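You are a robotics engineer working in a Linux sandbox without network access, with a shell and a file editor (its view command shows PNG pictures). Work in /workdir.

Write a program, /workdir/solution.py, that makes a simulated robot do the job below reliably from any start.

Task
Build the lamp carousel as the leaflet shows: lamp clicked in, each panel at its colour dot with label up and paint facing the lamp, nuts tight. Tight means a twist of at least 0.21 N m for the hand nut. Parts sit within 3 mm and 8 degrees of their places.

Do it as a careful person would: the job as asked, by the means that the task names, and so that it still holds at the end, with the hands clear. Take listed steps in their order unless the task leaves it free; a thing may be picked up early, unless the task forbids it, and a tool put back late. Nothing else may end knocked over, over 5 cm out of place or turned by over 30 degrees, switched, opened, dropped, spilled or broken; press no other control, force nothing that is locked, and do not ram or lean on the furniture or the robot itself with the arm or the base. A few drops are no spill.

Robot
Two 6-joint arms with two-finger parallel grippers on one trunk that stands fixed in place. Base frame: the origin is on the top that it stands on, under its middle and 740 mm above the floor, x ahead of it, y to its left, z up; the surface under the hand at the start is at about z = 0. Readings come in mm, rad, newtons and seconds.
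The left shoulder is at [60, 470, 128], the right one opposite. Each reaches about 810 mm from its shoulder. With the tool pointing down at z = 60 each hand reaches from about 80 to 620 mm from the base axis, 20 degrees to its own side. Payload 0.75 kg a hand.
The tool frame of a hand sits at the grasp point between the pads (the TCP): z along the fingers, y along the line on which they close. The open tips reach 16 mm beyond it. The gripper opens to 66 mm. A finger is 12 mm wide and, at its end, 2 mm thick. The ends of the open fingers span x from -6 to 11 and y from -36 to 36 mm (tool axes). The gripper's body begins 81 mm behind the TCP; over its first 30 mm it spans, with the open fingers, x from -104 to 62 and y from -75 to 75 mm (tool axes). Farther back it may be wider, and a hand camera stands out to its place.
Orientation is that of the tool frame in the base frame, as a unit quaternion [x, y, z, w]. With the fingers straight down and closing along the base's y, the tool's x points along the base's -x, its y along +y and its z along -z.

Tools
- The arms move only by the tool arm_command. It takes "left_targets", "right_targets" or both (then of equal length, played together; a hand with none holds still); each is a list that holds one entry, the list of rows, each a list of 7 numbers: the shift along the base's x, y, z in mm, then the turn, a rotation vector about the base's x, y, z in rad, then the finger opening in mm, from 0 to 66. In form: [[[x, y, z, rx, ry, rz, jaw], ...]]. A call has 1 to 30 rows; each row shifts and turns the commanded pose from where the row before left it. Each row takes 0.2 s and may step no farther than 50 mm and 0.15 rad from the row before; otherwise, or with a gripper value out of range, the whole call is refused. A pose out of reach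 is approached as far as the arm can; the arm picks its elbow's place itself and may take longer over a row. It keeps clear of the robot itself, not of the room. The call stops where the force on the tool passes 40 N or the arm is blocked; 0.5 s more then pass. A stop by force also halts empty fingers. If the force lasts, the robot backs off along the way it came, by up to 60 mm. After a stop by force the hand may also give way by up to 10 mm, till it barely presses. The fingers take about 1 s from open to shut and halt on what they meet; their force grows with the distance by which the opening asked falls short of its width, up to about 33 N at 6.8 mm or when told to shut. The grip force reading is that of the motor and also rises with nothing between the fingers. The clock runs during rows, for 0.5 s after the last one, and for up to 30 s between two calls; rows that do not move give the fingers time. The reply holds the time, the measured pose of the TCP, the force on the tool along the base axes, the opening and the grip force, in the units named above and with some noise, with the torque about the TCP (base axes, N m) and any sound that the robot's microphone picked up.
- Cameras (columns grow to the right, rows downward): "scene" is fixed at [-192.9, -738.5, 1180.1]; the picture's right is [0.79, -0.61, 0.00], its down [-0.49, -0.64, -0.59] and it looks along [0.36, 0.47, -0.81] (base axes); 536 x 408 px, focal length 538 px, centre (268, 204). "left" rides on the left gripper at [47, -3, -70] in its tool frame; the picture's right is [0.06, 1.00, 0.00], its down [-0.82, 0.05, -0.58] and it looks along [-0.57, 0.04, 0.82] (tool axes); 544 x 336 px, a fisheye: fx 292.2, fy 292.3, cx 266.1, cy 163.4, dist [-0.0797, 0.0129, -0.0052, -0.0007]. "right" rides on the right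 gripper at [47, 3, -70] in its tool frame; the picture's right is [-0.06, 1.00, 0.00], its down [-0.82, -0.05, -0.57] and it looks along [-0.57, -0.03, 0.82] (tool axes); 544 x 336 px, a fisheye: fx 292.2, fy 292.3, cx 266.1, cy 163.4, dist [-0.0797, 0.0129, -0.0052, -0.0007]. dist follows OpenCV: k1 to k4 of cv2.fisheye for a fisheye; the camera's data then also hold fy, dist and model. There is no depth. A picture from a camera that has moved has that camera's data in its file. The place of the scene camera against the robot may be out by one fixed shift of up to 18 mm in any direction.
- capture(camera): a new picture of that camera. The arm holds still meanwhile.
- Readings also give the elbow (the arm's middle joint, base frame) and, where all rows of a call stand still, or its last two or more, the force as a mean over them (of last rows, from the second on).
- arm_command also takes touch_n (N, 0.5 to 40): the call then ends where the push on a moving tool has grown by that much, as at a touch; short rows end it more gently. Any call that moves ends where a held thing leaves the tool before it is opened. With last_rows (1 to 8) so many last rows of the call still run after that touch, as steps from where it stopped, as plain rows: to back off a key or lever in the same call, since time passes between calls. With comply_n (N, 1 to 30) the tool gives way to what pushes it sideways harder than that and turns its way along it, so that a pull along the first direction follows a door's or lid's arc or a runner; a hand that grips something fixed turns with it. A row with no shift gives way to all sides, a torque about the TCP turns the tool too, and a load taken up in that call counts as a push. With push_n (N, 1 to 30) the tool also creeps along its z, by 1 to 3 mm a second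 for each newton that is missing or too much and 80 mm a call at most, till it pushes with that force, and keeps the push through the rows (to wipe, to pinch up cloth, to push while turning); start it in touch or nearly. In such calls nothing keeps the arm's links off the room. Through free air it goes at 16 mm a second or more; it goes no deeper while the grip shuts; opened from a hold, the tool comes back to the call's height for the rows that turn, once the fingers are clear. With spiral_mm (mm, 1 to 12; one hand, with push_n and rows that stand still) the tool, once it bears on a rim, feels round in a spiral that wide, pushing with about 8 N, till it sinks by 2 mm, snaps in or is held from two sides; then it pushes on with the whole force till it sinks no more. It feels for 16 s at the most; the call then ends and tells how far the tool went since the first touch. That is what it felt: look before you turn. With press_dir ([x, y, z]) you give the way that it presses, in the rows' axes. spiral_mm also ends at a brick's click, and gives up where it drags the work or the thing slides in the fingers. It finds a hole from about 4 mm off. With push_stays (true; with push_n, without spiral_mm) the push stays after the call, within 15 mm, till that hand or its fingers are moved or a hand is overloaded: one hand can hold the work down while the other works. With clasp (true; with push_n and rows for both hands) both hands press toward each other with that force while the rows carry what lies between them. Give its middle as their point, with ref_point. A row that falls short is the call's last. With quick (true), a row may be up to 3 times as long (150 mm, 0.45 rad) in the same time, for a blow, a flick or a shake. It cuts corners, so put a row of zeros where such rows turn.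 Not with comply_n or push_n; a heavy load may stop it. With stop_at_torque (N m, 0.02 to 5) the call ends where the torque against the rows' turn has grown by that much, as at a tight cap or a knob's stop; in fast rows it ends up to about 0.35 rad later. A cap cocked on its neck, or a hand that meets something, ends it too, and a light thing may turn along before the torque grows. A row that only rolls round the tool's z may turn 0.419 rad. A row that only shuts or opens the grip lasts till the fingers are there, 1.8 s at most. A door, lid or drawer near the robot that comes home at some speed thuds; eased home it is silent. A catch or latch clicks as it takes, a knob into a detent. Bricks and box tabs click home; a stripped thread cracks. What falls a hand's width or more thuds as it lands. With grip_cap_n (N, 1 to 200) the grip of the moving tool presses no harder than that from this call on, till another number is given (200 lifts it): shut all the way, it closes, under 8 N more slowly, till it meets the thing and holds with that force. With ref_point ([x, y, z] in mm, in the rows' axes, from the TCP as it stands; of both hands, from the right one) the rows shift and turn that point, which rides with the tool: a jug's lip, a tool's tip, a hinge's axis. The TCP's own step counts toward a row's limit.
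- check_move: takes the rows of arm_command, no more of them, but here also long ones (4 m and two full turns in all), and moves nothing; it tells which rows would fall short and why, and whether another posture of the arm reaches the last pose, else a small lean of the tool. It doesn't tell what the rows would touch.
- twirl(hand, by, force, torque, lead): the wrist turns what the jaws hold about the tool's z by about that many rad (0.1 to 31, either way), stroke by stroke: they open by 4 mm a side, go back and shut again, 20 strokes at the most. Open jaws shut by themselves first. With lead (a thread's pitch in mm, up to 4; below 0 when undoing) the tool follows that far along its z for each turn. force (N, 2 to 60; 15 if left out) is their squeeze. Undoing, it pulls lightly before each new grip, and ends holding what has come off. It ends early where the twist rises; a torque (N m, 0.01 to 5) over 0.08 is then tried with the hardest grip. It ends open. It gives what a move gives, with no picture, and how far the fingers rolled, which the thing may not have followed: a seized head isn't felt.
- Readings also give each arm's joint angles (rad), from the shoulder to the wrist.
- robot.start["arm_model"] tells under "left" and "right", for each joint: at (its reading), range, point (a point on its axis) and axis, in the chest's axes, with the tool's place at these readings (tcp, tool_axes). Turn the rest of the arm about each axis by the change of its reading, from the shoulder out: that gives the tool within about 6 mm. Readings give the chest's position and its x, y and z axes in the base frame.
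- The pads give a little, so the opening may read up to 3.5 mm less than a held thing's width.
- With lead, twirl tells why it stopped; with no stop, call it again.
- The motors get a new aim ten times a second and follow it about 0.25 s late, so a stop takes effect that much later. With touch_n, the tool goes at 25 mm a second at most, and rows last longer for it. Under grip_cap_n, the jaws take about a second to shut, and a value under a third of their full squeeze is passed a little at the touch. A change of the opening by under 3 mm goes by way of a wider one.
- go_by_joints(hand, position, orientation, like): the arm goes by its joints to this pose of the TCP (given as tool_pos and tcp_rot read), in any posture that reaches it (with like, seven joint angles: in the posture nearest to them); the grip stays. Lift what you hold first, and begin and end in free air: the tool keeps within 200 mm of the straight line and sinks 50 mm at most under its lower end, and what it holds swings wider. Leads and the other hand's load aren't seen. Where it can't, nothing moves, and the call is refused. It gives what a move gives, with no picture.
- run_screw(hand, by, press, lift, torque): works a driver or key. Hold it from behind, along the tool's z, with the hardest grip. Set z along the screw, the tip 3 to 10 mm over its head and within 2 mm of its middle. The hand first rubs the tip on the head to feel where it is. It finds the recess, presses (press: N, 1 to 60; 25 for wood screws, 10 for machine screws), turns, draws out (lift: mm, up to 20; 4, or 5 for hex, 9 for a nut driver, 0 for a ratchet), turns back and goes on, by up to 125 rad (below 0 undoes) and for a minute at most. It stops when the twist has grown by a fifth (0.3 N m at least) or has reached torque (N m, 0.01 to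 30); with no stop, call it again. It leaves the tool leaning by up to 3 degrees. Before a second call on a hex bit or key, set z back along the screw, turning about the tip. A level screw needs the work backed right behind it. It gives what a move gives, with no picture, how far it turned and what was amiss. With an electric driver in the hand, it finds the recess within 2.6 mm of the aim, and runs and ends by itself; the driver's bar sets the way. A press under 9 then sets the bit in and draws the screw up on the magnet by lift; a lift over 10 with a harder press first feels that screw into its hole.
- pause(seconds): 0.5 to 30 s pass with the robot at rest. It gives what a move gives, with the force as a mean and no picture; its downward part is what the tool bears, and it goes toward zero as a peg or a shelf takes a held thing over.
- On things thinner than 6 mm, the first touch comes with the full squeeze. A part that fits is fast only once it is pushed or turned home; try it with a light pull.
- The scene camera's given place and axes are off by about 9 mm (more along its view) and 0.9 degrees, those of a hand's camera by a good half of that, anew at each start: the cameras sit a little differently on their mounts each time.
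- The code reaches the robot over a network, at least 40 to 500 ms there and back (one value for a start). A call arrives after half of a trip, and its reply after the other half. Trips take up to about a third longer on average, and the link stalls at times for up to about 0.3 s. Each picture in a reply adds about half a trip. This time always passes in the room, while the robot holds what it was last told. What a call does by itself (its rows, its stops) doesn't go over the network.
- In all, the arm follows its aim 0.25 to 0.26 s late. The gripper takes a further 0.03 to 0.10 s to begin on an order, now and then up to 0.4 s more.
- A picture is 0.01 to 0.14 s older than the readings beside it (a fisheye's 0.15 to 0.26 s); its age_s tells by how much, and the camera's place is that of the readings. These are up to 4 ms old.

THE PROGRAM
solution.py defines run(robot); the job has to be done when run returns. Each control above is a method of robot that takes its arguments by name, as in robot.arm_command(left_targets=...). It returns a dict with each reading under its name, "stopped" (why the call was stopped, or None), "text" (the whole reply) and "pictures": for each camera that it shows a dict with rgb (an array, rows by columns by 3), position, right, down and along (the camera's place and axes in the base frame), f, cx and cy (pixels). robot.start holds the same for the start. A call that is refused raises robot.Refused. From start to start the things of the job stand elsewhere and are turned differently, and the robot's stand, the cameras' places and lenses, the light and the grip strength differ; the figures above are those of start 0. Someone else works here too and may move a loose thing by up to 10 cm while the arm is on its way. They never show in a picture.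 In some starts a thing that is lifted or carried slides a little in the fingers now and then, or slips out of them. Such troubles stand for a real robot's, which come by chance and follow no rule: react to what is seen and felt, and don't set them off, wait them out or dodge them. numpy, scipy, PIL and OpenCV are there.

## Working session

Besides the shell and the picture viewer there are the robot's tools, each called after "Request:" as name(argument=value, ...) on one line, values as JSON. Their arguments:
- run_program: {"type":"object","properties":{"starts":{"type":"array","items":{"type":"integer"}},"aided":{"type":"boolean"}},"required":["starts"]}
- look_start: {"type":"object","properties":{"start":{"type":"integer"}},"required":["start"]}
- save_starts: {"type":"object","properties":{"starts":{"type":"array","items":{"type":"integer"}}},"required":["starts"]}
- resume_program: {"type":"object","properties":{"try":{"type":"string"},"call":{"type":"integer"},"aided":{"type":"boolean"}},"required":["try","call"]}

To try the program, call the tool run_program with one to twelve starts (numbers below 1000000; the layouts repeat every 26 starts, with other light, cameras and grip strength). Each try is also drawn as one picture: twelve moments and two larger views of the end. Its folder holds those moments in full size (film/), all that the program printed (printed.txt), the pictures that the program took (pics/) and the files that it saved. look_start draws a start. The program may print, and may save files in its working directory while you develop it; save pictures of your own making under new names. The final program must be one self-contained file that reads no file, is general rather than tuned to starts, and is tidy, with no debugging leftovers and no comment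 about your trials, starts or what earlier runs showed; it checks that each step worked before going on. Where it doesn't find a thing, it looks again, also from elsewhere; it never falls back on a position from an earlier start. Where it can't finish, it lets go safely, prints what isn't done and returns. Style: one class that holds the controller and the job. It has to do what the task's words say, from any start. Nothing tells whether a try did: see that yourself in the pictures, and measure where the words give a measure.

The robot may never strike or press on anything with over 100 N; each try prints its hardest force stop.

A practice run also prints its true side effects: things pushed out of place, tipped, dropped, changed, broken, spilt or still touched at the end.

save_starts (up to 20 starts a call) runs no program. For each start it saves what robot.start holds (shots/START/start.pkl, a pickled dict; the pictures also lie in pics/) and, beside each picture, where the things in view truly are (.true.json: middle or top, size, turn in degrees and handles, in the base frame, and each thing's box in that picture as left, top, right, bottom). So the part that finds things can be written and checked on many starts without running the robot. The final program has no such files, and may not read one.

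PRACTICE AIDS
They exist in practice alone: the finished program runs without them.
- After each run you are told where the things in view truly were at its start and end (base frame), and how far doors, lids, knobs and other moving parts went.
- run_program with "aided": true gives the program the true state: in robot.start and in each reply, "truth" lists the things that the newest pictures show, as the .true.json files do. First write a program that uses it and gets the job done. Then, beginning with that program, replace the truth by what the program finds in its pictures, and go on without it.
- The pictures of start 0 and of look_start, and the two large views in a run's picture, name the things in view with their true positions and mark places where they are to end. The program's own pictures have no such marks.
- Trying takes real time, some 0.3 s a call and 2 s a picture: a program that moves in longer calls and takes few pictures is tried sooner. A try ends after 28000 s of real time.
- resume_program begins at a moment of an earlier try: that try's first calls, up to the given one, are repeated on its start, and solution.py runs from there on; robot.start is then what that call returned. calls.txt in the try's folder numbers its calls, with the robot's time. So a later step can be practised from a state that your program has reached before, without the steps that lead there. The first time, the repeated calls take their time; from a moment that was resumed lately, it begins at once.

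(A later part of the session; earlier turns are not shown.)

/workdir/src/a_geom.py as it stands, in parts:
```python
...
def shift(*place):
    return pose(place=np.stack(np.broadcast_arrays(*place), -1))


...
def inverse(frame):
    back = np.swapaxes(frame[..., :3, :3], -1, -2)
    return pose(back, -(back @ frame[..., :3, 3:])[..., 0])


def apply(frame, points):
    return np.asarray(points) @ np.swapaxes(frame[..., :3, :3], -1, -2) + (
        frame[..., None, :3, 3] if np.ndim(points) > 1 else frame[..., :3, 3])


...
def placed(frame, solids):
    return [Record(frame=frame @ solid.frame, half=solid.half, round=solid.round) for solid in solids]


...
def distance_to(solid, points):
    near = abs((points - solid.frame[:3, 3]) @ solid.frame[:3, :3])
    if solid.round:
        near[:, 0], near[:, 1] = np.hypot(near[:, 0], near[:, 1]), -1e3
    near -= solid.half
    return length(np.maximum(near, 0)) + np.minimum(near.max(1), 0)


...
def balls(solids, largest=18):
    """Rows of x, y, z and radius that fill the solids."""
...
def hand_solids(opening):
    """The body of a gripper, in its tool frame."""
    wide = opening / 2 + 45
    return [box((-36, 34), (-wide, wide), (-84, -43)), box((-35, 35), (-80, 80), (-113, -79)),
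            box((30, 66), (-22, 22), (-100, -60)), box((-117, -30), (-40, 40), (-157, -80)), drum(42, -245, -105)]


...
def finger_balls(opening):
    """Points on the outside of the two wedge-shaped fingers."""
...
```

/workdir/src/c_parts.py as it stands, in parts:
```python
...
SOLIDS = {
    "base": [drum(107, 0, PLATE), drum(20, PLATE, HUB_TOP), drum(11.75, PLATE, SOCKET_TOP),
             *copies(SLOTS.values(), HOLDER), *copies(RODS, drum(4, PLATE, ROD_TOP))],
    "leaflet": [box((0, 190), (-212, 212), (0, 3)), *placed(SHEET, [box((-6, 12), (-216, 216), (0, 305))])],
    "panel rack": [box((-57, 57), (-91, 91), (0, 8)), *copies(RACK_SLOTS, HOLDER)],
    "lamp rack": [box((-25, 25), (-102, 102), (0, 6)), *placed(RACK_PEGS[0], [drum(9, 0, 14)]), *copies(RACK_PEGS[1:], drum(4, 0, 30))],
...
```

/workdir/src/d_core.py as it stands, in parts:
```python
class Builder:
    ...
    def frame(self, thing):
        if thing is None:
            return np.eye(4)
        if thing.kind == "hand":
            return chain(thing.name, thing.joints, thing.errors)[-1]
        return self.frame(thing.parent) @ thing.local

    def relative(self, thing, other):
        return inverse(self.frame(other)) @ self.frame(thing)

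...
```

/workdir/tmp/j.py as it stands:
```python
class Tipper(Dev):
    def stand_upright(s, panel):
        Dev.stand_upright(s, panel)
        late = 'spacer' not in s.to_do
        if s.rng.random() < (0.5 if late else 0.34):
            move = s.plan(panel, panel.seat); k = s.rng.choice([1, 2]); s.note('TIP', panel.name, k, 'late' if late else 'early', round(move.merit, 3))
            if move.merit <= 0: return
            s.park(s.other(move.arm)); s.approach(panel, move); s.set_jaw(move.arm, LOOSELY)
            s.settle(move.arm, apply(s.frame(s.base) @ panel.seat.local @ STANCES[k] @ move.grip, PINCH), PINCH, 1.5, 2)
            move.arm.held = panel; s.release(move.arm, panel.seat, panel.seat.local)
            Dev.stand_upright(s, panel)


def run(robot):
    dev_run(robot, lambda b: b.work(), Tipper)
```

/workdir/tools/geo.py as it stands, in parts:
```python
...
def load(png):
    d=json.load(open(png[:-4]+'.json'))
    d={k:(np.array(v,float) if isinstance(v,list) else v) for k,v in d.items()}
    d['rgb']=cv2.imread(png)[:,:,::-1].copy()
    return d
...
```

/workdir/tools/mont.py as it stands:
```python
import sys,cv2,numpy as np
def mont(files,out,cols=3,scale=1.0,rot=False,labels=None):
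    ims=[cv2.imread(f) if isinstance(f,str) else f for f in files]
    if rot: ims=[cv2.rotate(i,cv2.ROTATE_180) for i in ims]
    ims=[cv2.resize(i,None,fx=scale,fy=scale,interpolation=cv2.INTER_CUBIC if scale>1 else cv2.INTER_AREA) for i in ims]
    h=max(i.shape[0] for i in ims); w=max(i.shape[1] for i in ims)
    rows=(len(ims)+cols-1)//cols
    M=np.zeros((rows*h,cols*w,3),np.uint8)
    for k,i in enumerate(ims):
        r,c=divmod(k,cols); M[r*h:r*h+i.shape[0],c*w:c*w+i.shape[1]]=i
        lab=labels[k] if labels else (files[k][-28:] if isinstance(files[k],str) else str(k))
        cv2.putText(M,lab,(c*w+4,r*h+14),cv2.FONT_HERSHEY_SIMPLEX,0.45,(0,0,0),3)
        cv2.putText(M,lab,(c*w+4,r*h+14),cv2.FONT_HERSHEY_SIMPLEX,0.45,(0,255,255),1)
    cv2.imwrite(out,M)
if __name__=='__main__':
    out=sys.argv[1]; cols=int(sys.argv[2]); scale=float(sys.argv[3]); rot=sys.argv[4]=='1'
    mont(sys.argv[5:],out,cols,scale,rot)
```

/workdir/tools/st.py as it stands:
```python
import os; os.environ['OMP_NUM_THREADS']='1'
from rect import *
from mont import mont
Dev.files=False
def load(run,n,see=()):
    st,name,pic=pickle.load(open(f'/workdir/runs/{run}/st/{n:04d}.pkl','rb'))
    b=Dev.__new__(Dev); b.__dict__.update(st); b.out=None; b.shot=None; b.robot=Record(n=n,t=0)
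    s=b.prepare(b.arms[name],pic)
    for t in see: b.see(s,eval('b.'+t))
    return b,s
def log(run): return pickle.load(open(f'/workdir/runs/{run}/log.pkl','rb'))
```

```bash
cd /workdir; n=$(grep -n "MISHAP the spacer" runs/025_start125/dev.txt | head -1 | cut -d: -f1); m=$(head -$n runs/025_start125/dev.txt | grep -n "=== spacer" | tail -1 | cut -d: -f1); sed -n "${m},$((m+110))p" runs/025_start125/dev.txt | cut -c1-150 | sed -E 's/ [0-9]+s cpu[0-9]+//'
```

```text
[430] === spacer right merit 0.209 lean 40 final [  0.   0. 106.]
[431] travel l [250. 370. 290.] q [-0.5  -0.46  1.8  -0.01  1.84 -0.05] miss [ 0.1 -2.4 -1.1] [-0.3  0.  -0. ] 
[432] travel r [ 358. -247.  155.] q [ 0.87 -0.19  2.19 -0.7   0.79  1.21] miss [0.4 0.4 0.3] [ 0.1  0.3 -0.2] 
[433]   r sees lamp rack n15 sh1.00 sur1.3 [-0.8 -0.9  0.1] [-0.1  0.1 -0. ] sg [1.  1.1 0.8] [0.2 0.2 0.2]
[433]   r sees spacer n46 sh0.97 sur0.8 [-0.1  0.  -0.5] [ 0.2 -0.3  0. ] sg [0.9 0.9 0.7] [0.6 0.6 0.2]
[434] slide r [ 13.8  -0.1 -17.8] miss [-0.5 -0.2 -0.5]
[435] slide r [ 10.1   1.  -11. ] miss [-1.7 -0.9 -0. ]
[436] slide r [ 6.2  1.3 -5.3] miss [ 0.6 -0.9 -0. ]
[437] slide r [-0.6  0.9  0. ] miss [ 0.4  0.1 -0.1]
[438] jaw r 0.0 -> 11.9 28.2
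[439] slide r [ 0.  0. 42.] miss [ 0.6 -0.2 -0.3]
[440]   r sees spacer n33 sh0.96 sur0.4 [ 0.5 -0.3 -0.5] [-0.1 -0.2 -0. ] sg [1.7 1.3 0.9] [0.7 0.8 1.7]
[441] travel r [371.  42. 282.] q [ 0.94  0.46  0.89  0.26  1.19 -0.4 ] miss [1.1 1.1 0.2] [ 0.1  0.2 -0.3] 
[442]   r no view of base
[442]   r sees spacer n33 sh0.99 sur0.5 [ 0.3 -0.  -0.3] [0.1 0.1 0. ] sg [1.6 0.5 0.4] [0.2 0.7 1.7]
[443] travel l [434. 136. 226.] q [-0.47  0.57  0.89 -0.71  1.82  1.62] miss [-1.1  1.5  0.7] [ 0.   0.2 -0.1] 
[444] jaw l 66.0 -> 65.4 0.1
[445]   l sees base n142 sh0.85 sur1.3 [0.8 0.  0.4] [-0.  -0.   0.1] sg [1.1 1.1 1. ] [0.2 0.2 0.2]
[445]   l sees spacer n68 sh0.96 sur1.8 [-2.2  0.6 -0.1] [ 0.1  0.4 -0. ] sg [1.7 1.  0.9] [0.3 0.6 1.7]
[446] travel l [454. 169. 222.] q [-0.4   0.61  0.83 -0.7   1.9   1.69] miss [ 0.1  1.  -1. ] [ 0.1  0.2 -0.1] 
[447]   l sees base n169 sh0.77 sur0.1 [ 0.1 -0.1  0.2] [-0. -0. -0.] sg [0.8 0.8 0.7] [0.2 0.1 0.1]
[447]   l sees spacer n67 sh0.91 sur0.5 [-0.2  0.2  0.2] [ 0.1  0.  -0. ] sg [0.9 0.7 0.5] [0.3 0.4 1.7]
[448] slide r [ 1.7  3.4 -8.8] miss [-0.5 -0.   4. ]
[449] slide r [ 0.5  0.  -4. ] miss [ 0.5 -0.9 -1.4]
[450]   r no view of base
[450]   r sees spacer n32 sh0.98 sur0.2 [ 0.1 -0.  -0. ] [0.  0.1 0. ] sg [1.  0.4 0.4] [0.2 0.4 1.7]
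[451]   l sees base n166 sh0.75 sur0.5 [ 0.3 -0.1  0. ] [0. 0. 0.] sg [0.5 0.5 0.5] [0.1 0.1 0.1]
[451]   l sees spacer n68 sh0.93 sur0.7 [-0.1  0.4 -0.3] [ 0.1  0.  -0. ] sg [0.9 0.7 0.5] [0.3 0.4 1.7]
[452] slide r [-0.5  1.3 -0.3] miss [-0.9 -0.2  0.2]
[453] slide r [ 0.9  0.2 -0.2] miss [ 0.4 -0.8  0.4]
[454] slide r [-0.4  0.8 -0.4] miss [-0.5 -0.4  0.3]
[455] slide r [ 0.5  0.4 -0.3] miss [1.  0.  0.7]
[456] slide r [-1.  -0.  -0.7] miss [-0.3 -0.4  0.1]
[457] slide r [ 0.3  0.4 -6.1] miss [-0.5  0.6 -0.1]
[457] lower 134.0 [  0.56   0.51 133.91  -0.16   0.51  -0.  ] [3.3, 4.3, 1.3]
[458] slide r [ 0.5 -0.6 -4.9] miss [ 0.1 -0.4 -0.5]
[458] lower 129.0 [ -0.49  -0.1  128.53   0.07   0.68   0.33] [2.7, 5.0, 2.2]
[459] slide r [-0.1  0.4 -8.5] miss [-0.3  0.2  0.4]
[459] lower 120.0 [  0.09   0.32 120.35   0.1    0.75   0.02] [4.5, 5.0, 1.5]
[460] slide r [  0.3  -0.5 -28.4] miss [-0.7 -0.2  1.1]
[460] lower 92.0 [-0.71  0.77 93.07  0.21  0.88  0.38] [3.0, 4.9, 1.4]
[461] slide r [  0.6  -0.2 -41.1] miss [-0.1  0.8  1.7]
[461] lower 52.0 [ 0.58 -0.22 53.71 -0.35  0.23  0.39] [0.9, 3.7, 1.0]
[462] slide r [  0.4  -1.  -53.7] miss [-0.1  1.5  5.4]
[462] lower 0 [ 2.87 -1.43  5.4  -0.95 -0.82  0.56] [-0.7, -0.9, 6.3]
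[463] slide r [ 0.1 -1.5 -5.4] miss [0.  1.5 5.2]
[463] lower 0 [ 3.32 -1.81  5.24 -1.09 -1.05  0.61] [-0.2, 2.0, 8.7]
[464] slide r [  0.    0.  137.8] miss [0.8 0.  0.2]
[465] slide r [-2.6 -3.3 -1.2] miss [ 1.7  0.9 -0.4]
[466] slide r [-1.7 -0.9  0.4] miss [-0.6  0.6 -0.3]
[467]   r no view of base
[467]   r sees spacer n33 sh0.96 sur0.7 [-0.4  0.4 -0.1] [0.2 0.3 0. ] sg [1.5 0.6 0.8] [0.3 0.7 1.7]
[468]   l sees base n165 sh0.80 sur0.2 [-0.   0.1  0. ] [ 0.1 -0.   0. ] sg [0.6 0.6 0.5] [0.1 0.1 0.1]
[468]   l sees spacer n68 sh0.95 sur1.4 [-1.1  0.9  0. ] [ 0.1  0.5 -0. ] sg [1.6 1.  0.9] [0.3 0.6 1.8]
[469] travel r [371.  42. 274.] q [ 0.94  0.44  0.95  0.27  1.13 -0.41] miss [-0.7 -1.  -0.4] [0.2 0.3 0. ] 
[470] slide r [-1.   0.7 -0.7] miss [-0.   0.   0.1]
[471]   r no view of base
[471]   r sees spacer n32 sh0.99 sur0.1 [ 0.  -0.1 -0. ] [0.  0.1 0. ] sg [1.  0.4 0.4] [0.2 0.5 1.7]
[472]   l sees base n165 sh0.78 sur0.2 [ 0.   0.  -0.1] [ 0. -0.  0.] sg [0.4 0.4 0.4] [0.1 0.1 0.1]
[472]   l sees spacer n68 sh0.97 sur0.6 [-0.1  0.5 -0.2] [ 0.1 -0.  -0. ] sg [1.  0.8 0.5] [0.3 0.4 1.8]
[473] slide r [ 0.3  0.8 -2.2] miss [-0.8  0.2  0.3]
[474] slide r [ 0.8 -0.2 -0.3] miss [ 0.1 -1.3 -0.8]
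[475] slide r [-0.1  1.3  0.8] miss [-0.3 -0.3  0.3]
[476] slide r [ 0.3  0.3 -6.3] miss [-0.5  0.3  1.5]
[476] lower 134.0 [  0.31   0.45 135.49  -0.08   0.41  -0.22] [4.3, 5.1, 1.5]
[477] slide r [ 0.5 -0.4 -6.5] miss [-0.1  0.1  1.3]
[477] lower 129.0 [  0.04   0.07 130.25   0.06   0.33   0.01] [3.9, 6.1, 2.8]
[478] slide r [  0.1  -0.1 -10.3] miss [-0.5  1.4  0.9]
[478] lower 120.0 [  1.38   0.56 120.95   0.1    0.04   0.25] [2.8, 5.4, 2.9]
[479] slide r [  0.5  -1.4 -28.9] miss [-0.4  0.8  2.2]
[479] lower 92.0 [ 0.83  0.45 94.2   0.   -0.09  0.37] [2.4, 4.3, 1.0]
[480] slide r [  0.4  -0.7 -42.2] miss [-0.7  0.4  1.3]
[480] lower 52.0 [ 1.26  0.19 53.32 -0.5  -0.87  0.38] [0.4, 2.0, 0.9]
[481] slide r [  1.    0.2 -53.3] miss [0.2 1.7 5.7]
[481] lower 0 [ 4.56 -2.09  5.8  -1.17 -1.69  0.34] [-2.0, -2.0, 7.1]
[482] slide r [-0.2 -1.7 -5.7] miss [-0.   1.9  5.5]
[482] lower 0 [ 4.75 -2.18  5.53 -1.32 -1.68  0.29] [-1.2, -1.9, 7.9]
[483] slide r [  0.    0.  137.5] miss [ 0.1 -0.  -3.3]
[485] travel l [281. 177. 238.] q [-0.93 -0.31  1.95  0.01  1.02 -0.09] miss [ 0.3  0.9 -1.2] [ 0.1  0.2 -0.1] 
[486]   l sees base n105 sh0.80 sur1.7 [0.6 0.9 0.4] [ 0. -0.  0.] sg [1.2 1.  0.9] [0.2 0.2 0.2]
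[486]   l sees spacer n68 sh0.99 sur2.9 [-2.3  0.4  0.4] [ 0.4  1.1 -0. ] sg [1.8 1.1 1.1] [0.4 0.7 1.8]
[487] slide r [-3.  -2.3 -1.1] miss [-0.4 -0.3 -0.1]
[488]   r no view of base
[488]   r sees spacer n31 sh0.98 sur0.3 [ 0.  -0.1 -0.3] [-0.   0.1  0. ] sg [0.9 0.5 0.6] [0.2 0.3 1.8]
[489]   l sees base n107 sh0.81 sur0.2 [ 0.   0.1 -0. ] [0. 0. 0.] sg [0.4 0.4 0.4] [0.1 0.1 0.1]
[489]   l sees spacer n68 sh0.99 sur0.6 [-0.2  0.1 -0.3] [ 0.  0. -0.] sg [0.8 0.7 0.5] [0.2 0.3 1.8]
[490] travel r [371.  42. 274.] q [ 0.94  0.42  0.99  0.29  1.08 -0.43] miss [ 0.3 -0.8  0.3] [-0.1  0.2 -0. ] 
[491]   r no view of base
[491]   r sees spacer n31 sh1.00 sur0.1 [ 0.1 -0.1 -0. ] [-0.  0.  0.] sg [0.8 0.4 0.3] [0.2 0.3 1.8]
[492]   l sees base n108 sh0.80 sur0.2 [-0.  -0.1  0.1] [-0.  0.  0.] sg [0.4 0.4 0.4] [0.1 0.1 0.1]
[492]   l sees spacer n69 sh0.98 sur0.1 [-0.2  0.   0. ] [-0.  0. -0.] sg [0.8 0.6 0.5] [0.2 0.3 1.8]
[493] slide r [-0.9  1.2 -1.9] miss [-0.7  0.1 -0. ]
[494] slide r [ 0.7 -0.1  0. ] miss [ 0.9 -0.9  0.4]
[495] slide r [-0.9  0.9 -0.4] miss [-0.8 -0.4  0.3]
[496] slide r [ 0.8  0.4 -0.3] miss [-1.5 -0.5 -2.9]
[497] slide r [1.5 0.5 2.9] miss [ 0.1 -0.6 -0.4]
[498] slide r [-0.1  0.6 -5.6] miss [-0.9 -0.   1.1]
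[498] lower 134.0 [ -0.04   0.93 135.06  -0.28   0.1    0.04] [3.6, 5.5, 0.6]
[499] slide r [ 1.   0.  -6.1] miss [-0.   0.1  2.1]
[499] lower 129.0 [  0.13   0.02 131.12  -0.22  -0.04   0.25] [2.3, 4.4, 1.9]
[500] slide r [  0.1  -0.1 -11.1] miss [-0.2  0.2  1.9]
[500] lower 120.0 [  0.24   0.16 121.87  -0.02  -0.06   0.17] [3.6, 5.6, 1.4]
[501] slide r [  0.2  -0.2 -29.9] miss [-0.5  0.4  1.7]
[501] lower 92.0 [ 0.27  0.47 93.74 -0.07  0.16  0.29] [3.0, 5.1, 0.7]
[502] slide r [  0.5  -0.4 -41.7] miss [-0.6  0.9  3.3]
[502] lower 52.0 [ 1.99  0.01 55.33 -0.57 -1.02  0.4 ] [-0.4, 0.2, 1.4]
[503] slide r [ 0.6 -0.9 -3.3] miss [-0.4  0.6  1.3]
[503] lower 52.0 [ 1.68 -0.29 53.36 -0.67 -1.01  0.21] [0.4, 1.4, 2.0]
[504] slide r [  0.8   0.  -53.3] miss [0.3 2.2 5.9]
[504] lower 0 [ 5.06 -2.13  5.94 -1.13 -1.73  0.12] [-2.0, -2.0, 6.6]
[505] slide r [-0.3 -2.2 -5.9] miss [0.3 2.2 5.8]
```

```bash
cd /workdir; ls runs/025_start125/st | sed -n '150,175p' | tr '\n' ' '; cat > tmp/t3.py <<'E'
import sys; sys.path.insert(0,'/workdir/tools')
from drops import *
b,s=load('025_start125',451); arm=b.right; t=arm.held; seat=b.move.seat
rel=b.relative(t,b.base); 
for h in (0,5):
    tool=b.frame(b.base)@shift(*(seat.local[:3,3]-rel[:3,3]+h*Z))@rel@inverse(t.local)
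    own=np.vstack([finger_balls(14),balls(hand_solids(14))]); P=apply(tool,own[:,:3])
    out=[]
    for th in b.things:
        if th is t: continue
        for k,so in enumerate(placed(b.frame(th),SOLIDS[th.kind])):
            d=distance_to(so,P)-own[:,3]; out.append((round(d.min(),1),th.name,k,own[d.argmin()].round().tolist(), apply(inverse(tool),apply(so.frame,so.half[2]*Z)).round().tolist()))
    print(h,*sorted(out)[:4],sep='\n')
print(tool, b.base.local)
E
python3 tmp/t3.py; python3 - <<'E'
import sys; sys.path.insert(0,'/workdir/tools')
from mont import mont
import cv2
mont([cv2.imread(f'/workdir/runs/025_start125/ov/{n:04d}.jpg') for n in (450,451,486,445)],'/workdir/tmp/m.png',2)
E
```

```text
Traceback (most recent call last):
  File "/workdir/tmp/t3.py", line 3, in <module>
    b,s=load('025_start125',451); arm=b.right; t=arm.held; seat=b.move.seat
        ~~~~^^^^^^^^^^^^^^^^^^^^
  File "/workdir/tools/st.py", line 6, in load
    st,name,pic=pickle.load(open(f'/workdir/runs/{run}/st/{n:04d}.pkl','rb'))
                            ~~~~^^^^^^^^^^^^^^^^^^^^^^^^^^^^^^^^^^^^^^^^^^^^
FileNotFoundError: [Errno 2] No such file or directory: '/workdir/runs/025_start125/st/0451.pkl'
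```

View /workdir/tmp/m.png

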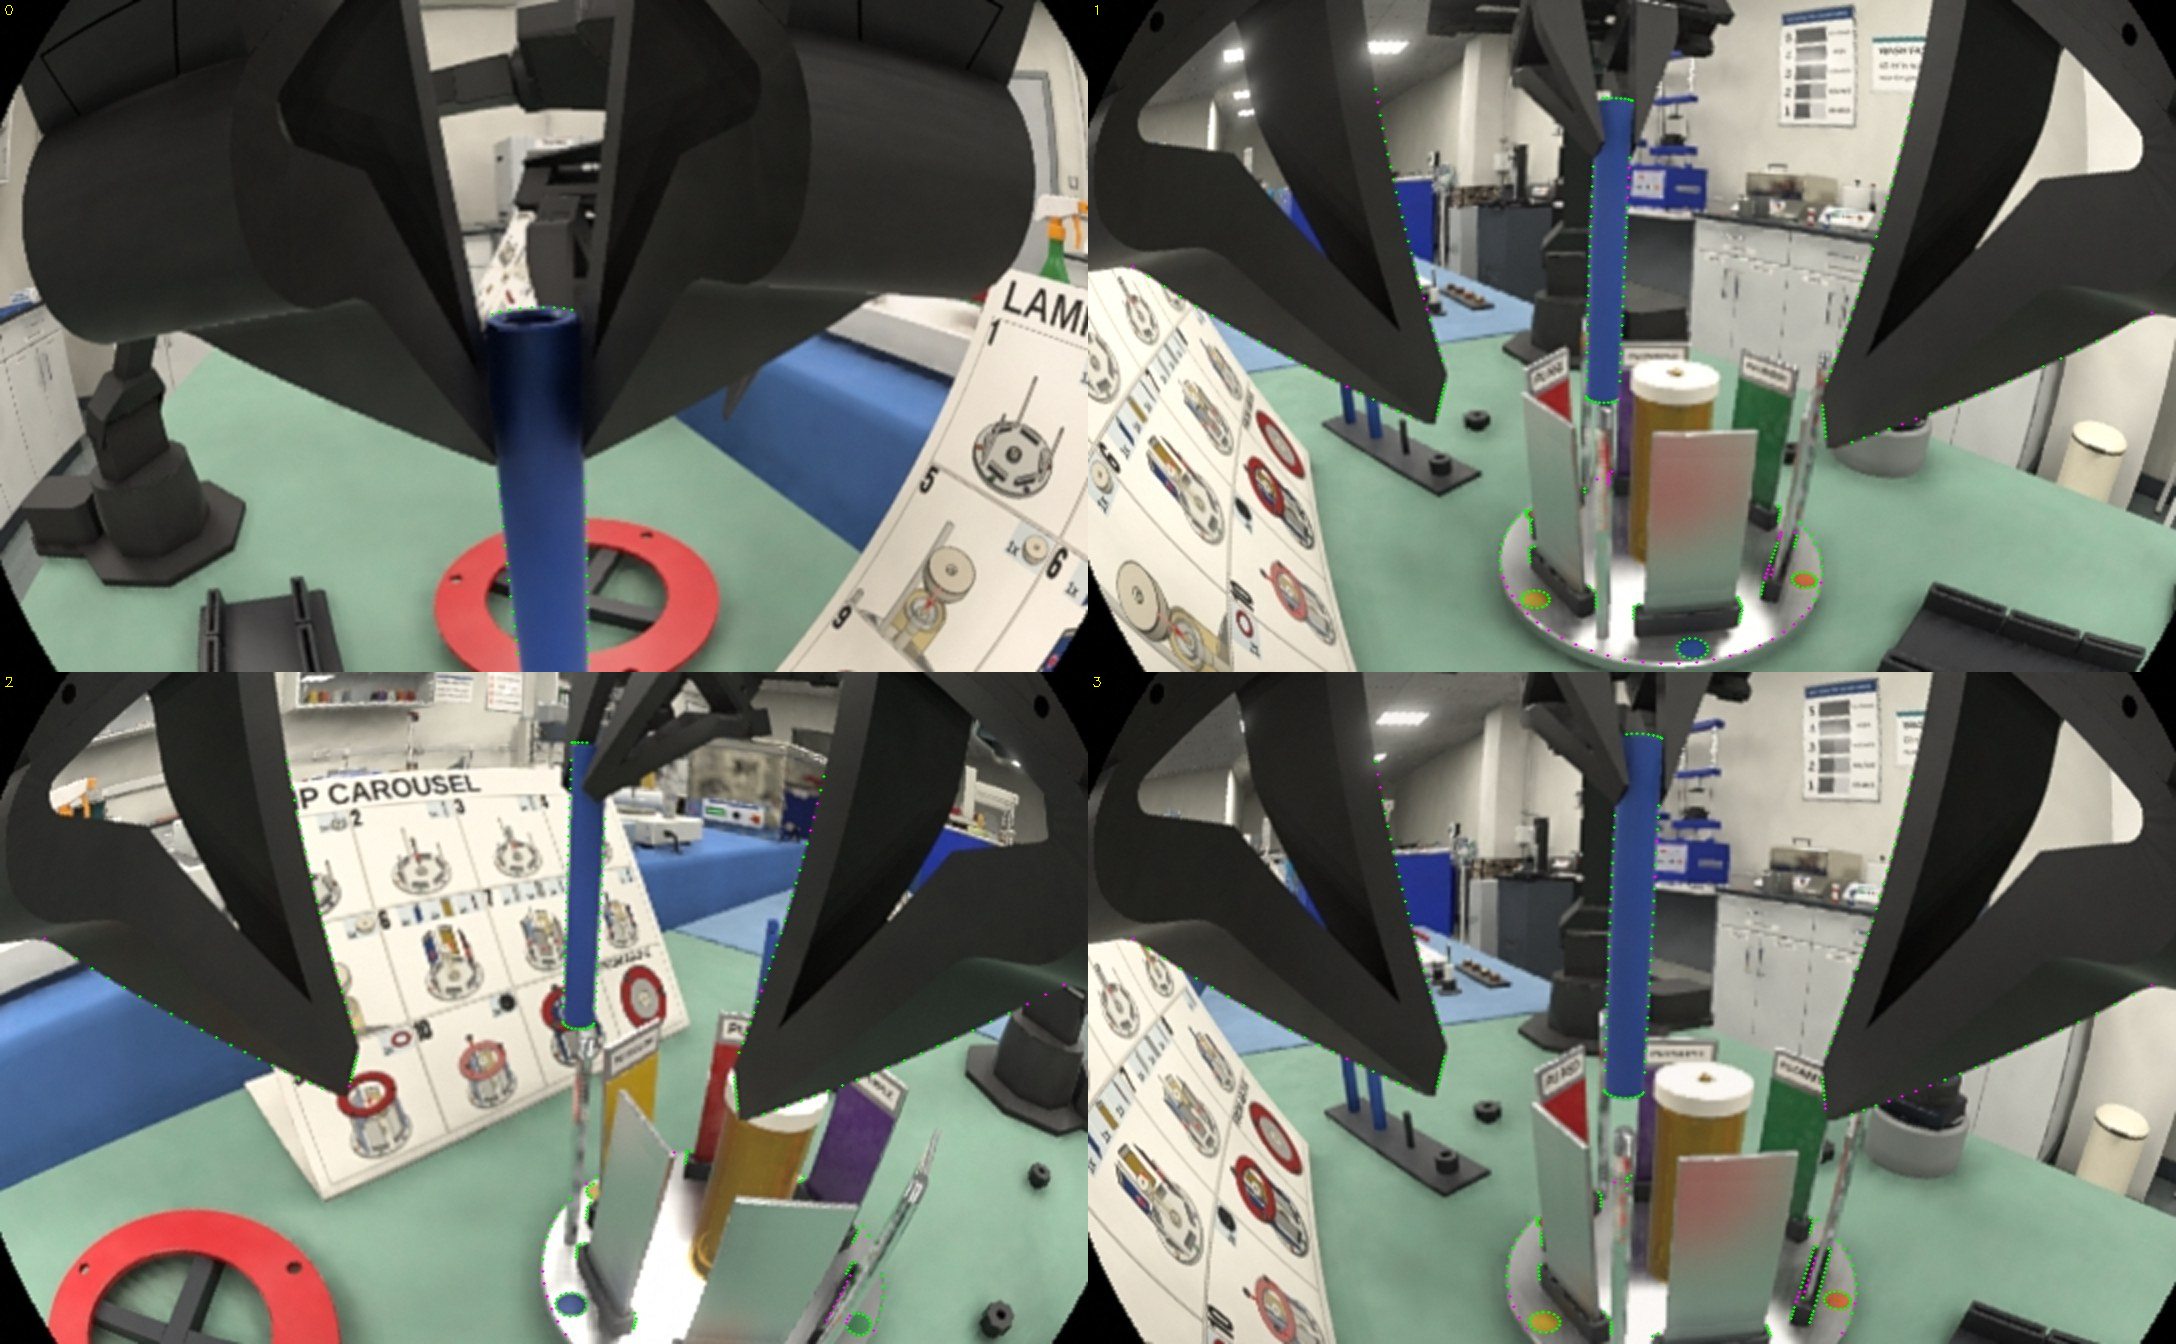

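```bash
cd /workdir; ls; wc src/*; cat tools/build.py; cat tmp/mk.sh; cat tools/ed.py
```

```text
bak
pics
runs
shots
solution.py
src
start0
tmp
tools
   288   1699  12631 src/a_geom.py
   223   1730  12148 src/b_vision.py
   259   2016  14372 src/c_parts.py
   403   2458  22423 src/d_core.py
   421   2911  24984 src/e_hands.py
   222   1553  13695 src/f_survey.py
   279   2136  19478 src/g_fallen.py
   192   1063  10245 src/g_job.py
   123    805   6991 src/x_dev.py
  2410  16371 136967 total
import sys,glob
# usage: build.py [devjob.py] -> solution.py ; also tmp/sol.py for import
src=''.join(open(f).read() for f in sorted(glob.glob('/workdir/src/[a-m]_*.py')))
open('/workdir/tools/sol.py','w').write(src+open('/workdir/src/x_dev.py').read())
if len(sys.argv)>1 and sys.argv[1]!='lib':
    src='import os\nos.environ["OMP_NUM_THREADS"]=os.environ["OPENBLAS_NUM_THREADS"]="1"\n'+src+open('/workdir/src/x_dev.py').read()+open(sys.argv[1]).read()
if sys.argv[1:]!=['lib']: open('/workdir/solution.py','w').write(src)
cd /workdir; cat tmp/common.py tmp/j.py > tmp/job.py; python3 tools/build.py tmp/job.py; python3 -c "import ast;ast.parse(open('solution.py').read())"; date
A,B,C,D,E_,F,G,XD=['/workdir/src/'+f for f in 'a_geom.py b_vision.py c_parts.py d_core.py e_hands.py f_survey.py g_job.py x_dev.py'.split()]
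def sub(path,a,b,n=1):
    s=open(path).read(); assert s.count(a)==n,(path,a,s.count(a)); open(path,'w').write(s.replace(a,b))
def between(path,a,b,new):
    s=open(path).read(); assert s.count(a)==1,(path,a,s.count(a)); i=s.index(a); j=s.index(b,i) if b else len(s); open(path,'w').write(s[:i]+new+s[j:])
GF='/workdir/src/g_fallen.py'
```

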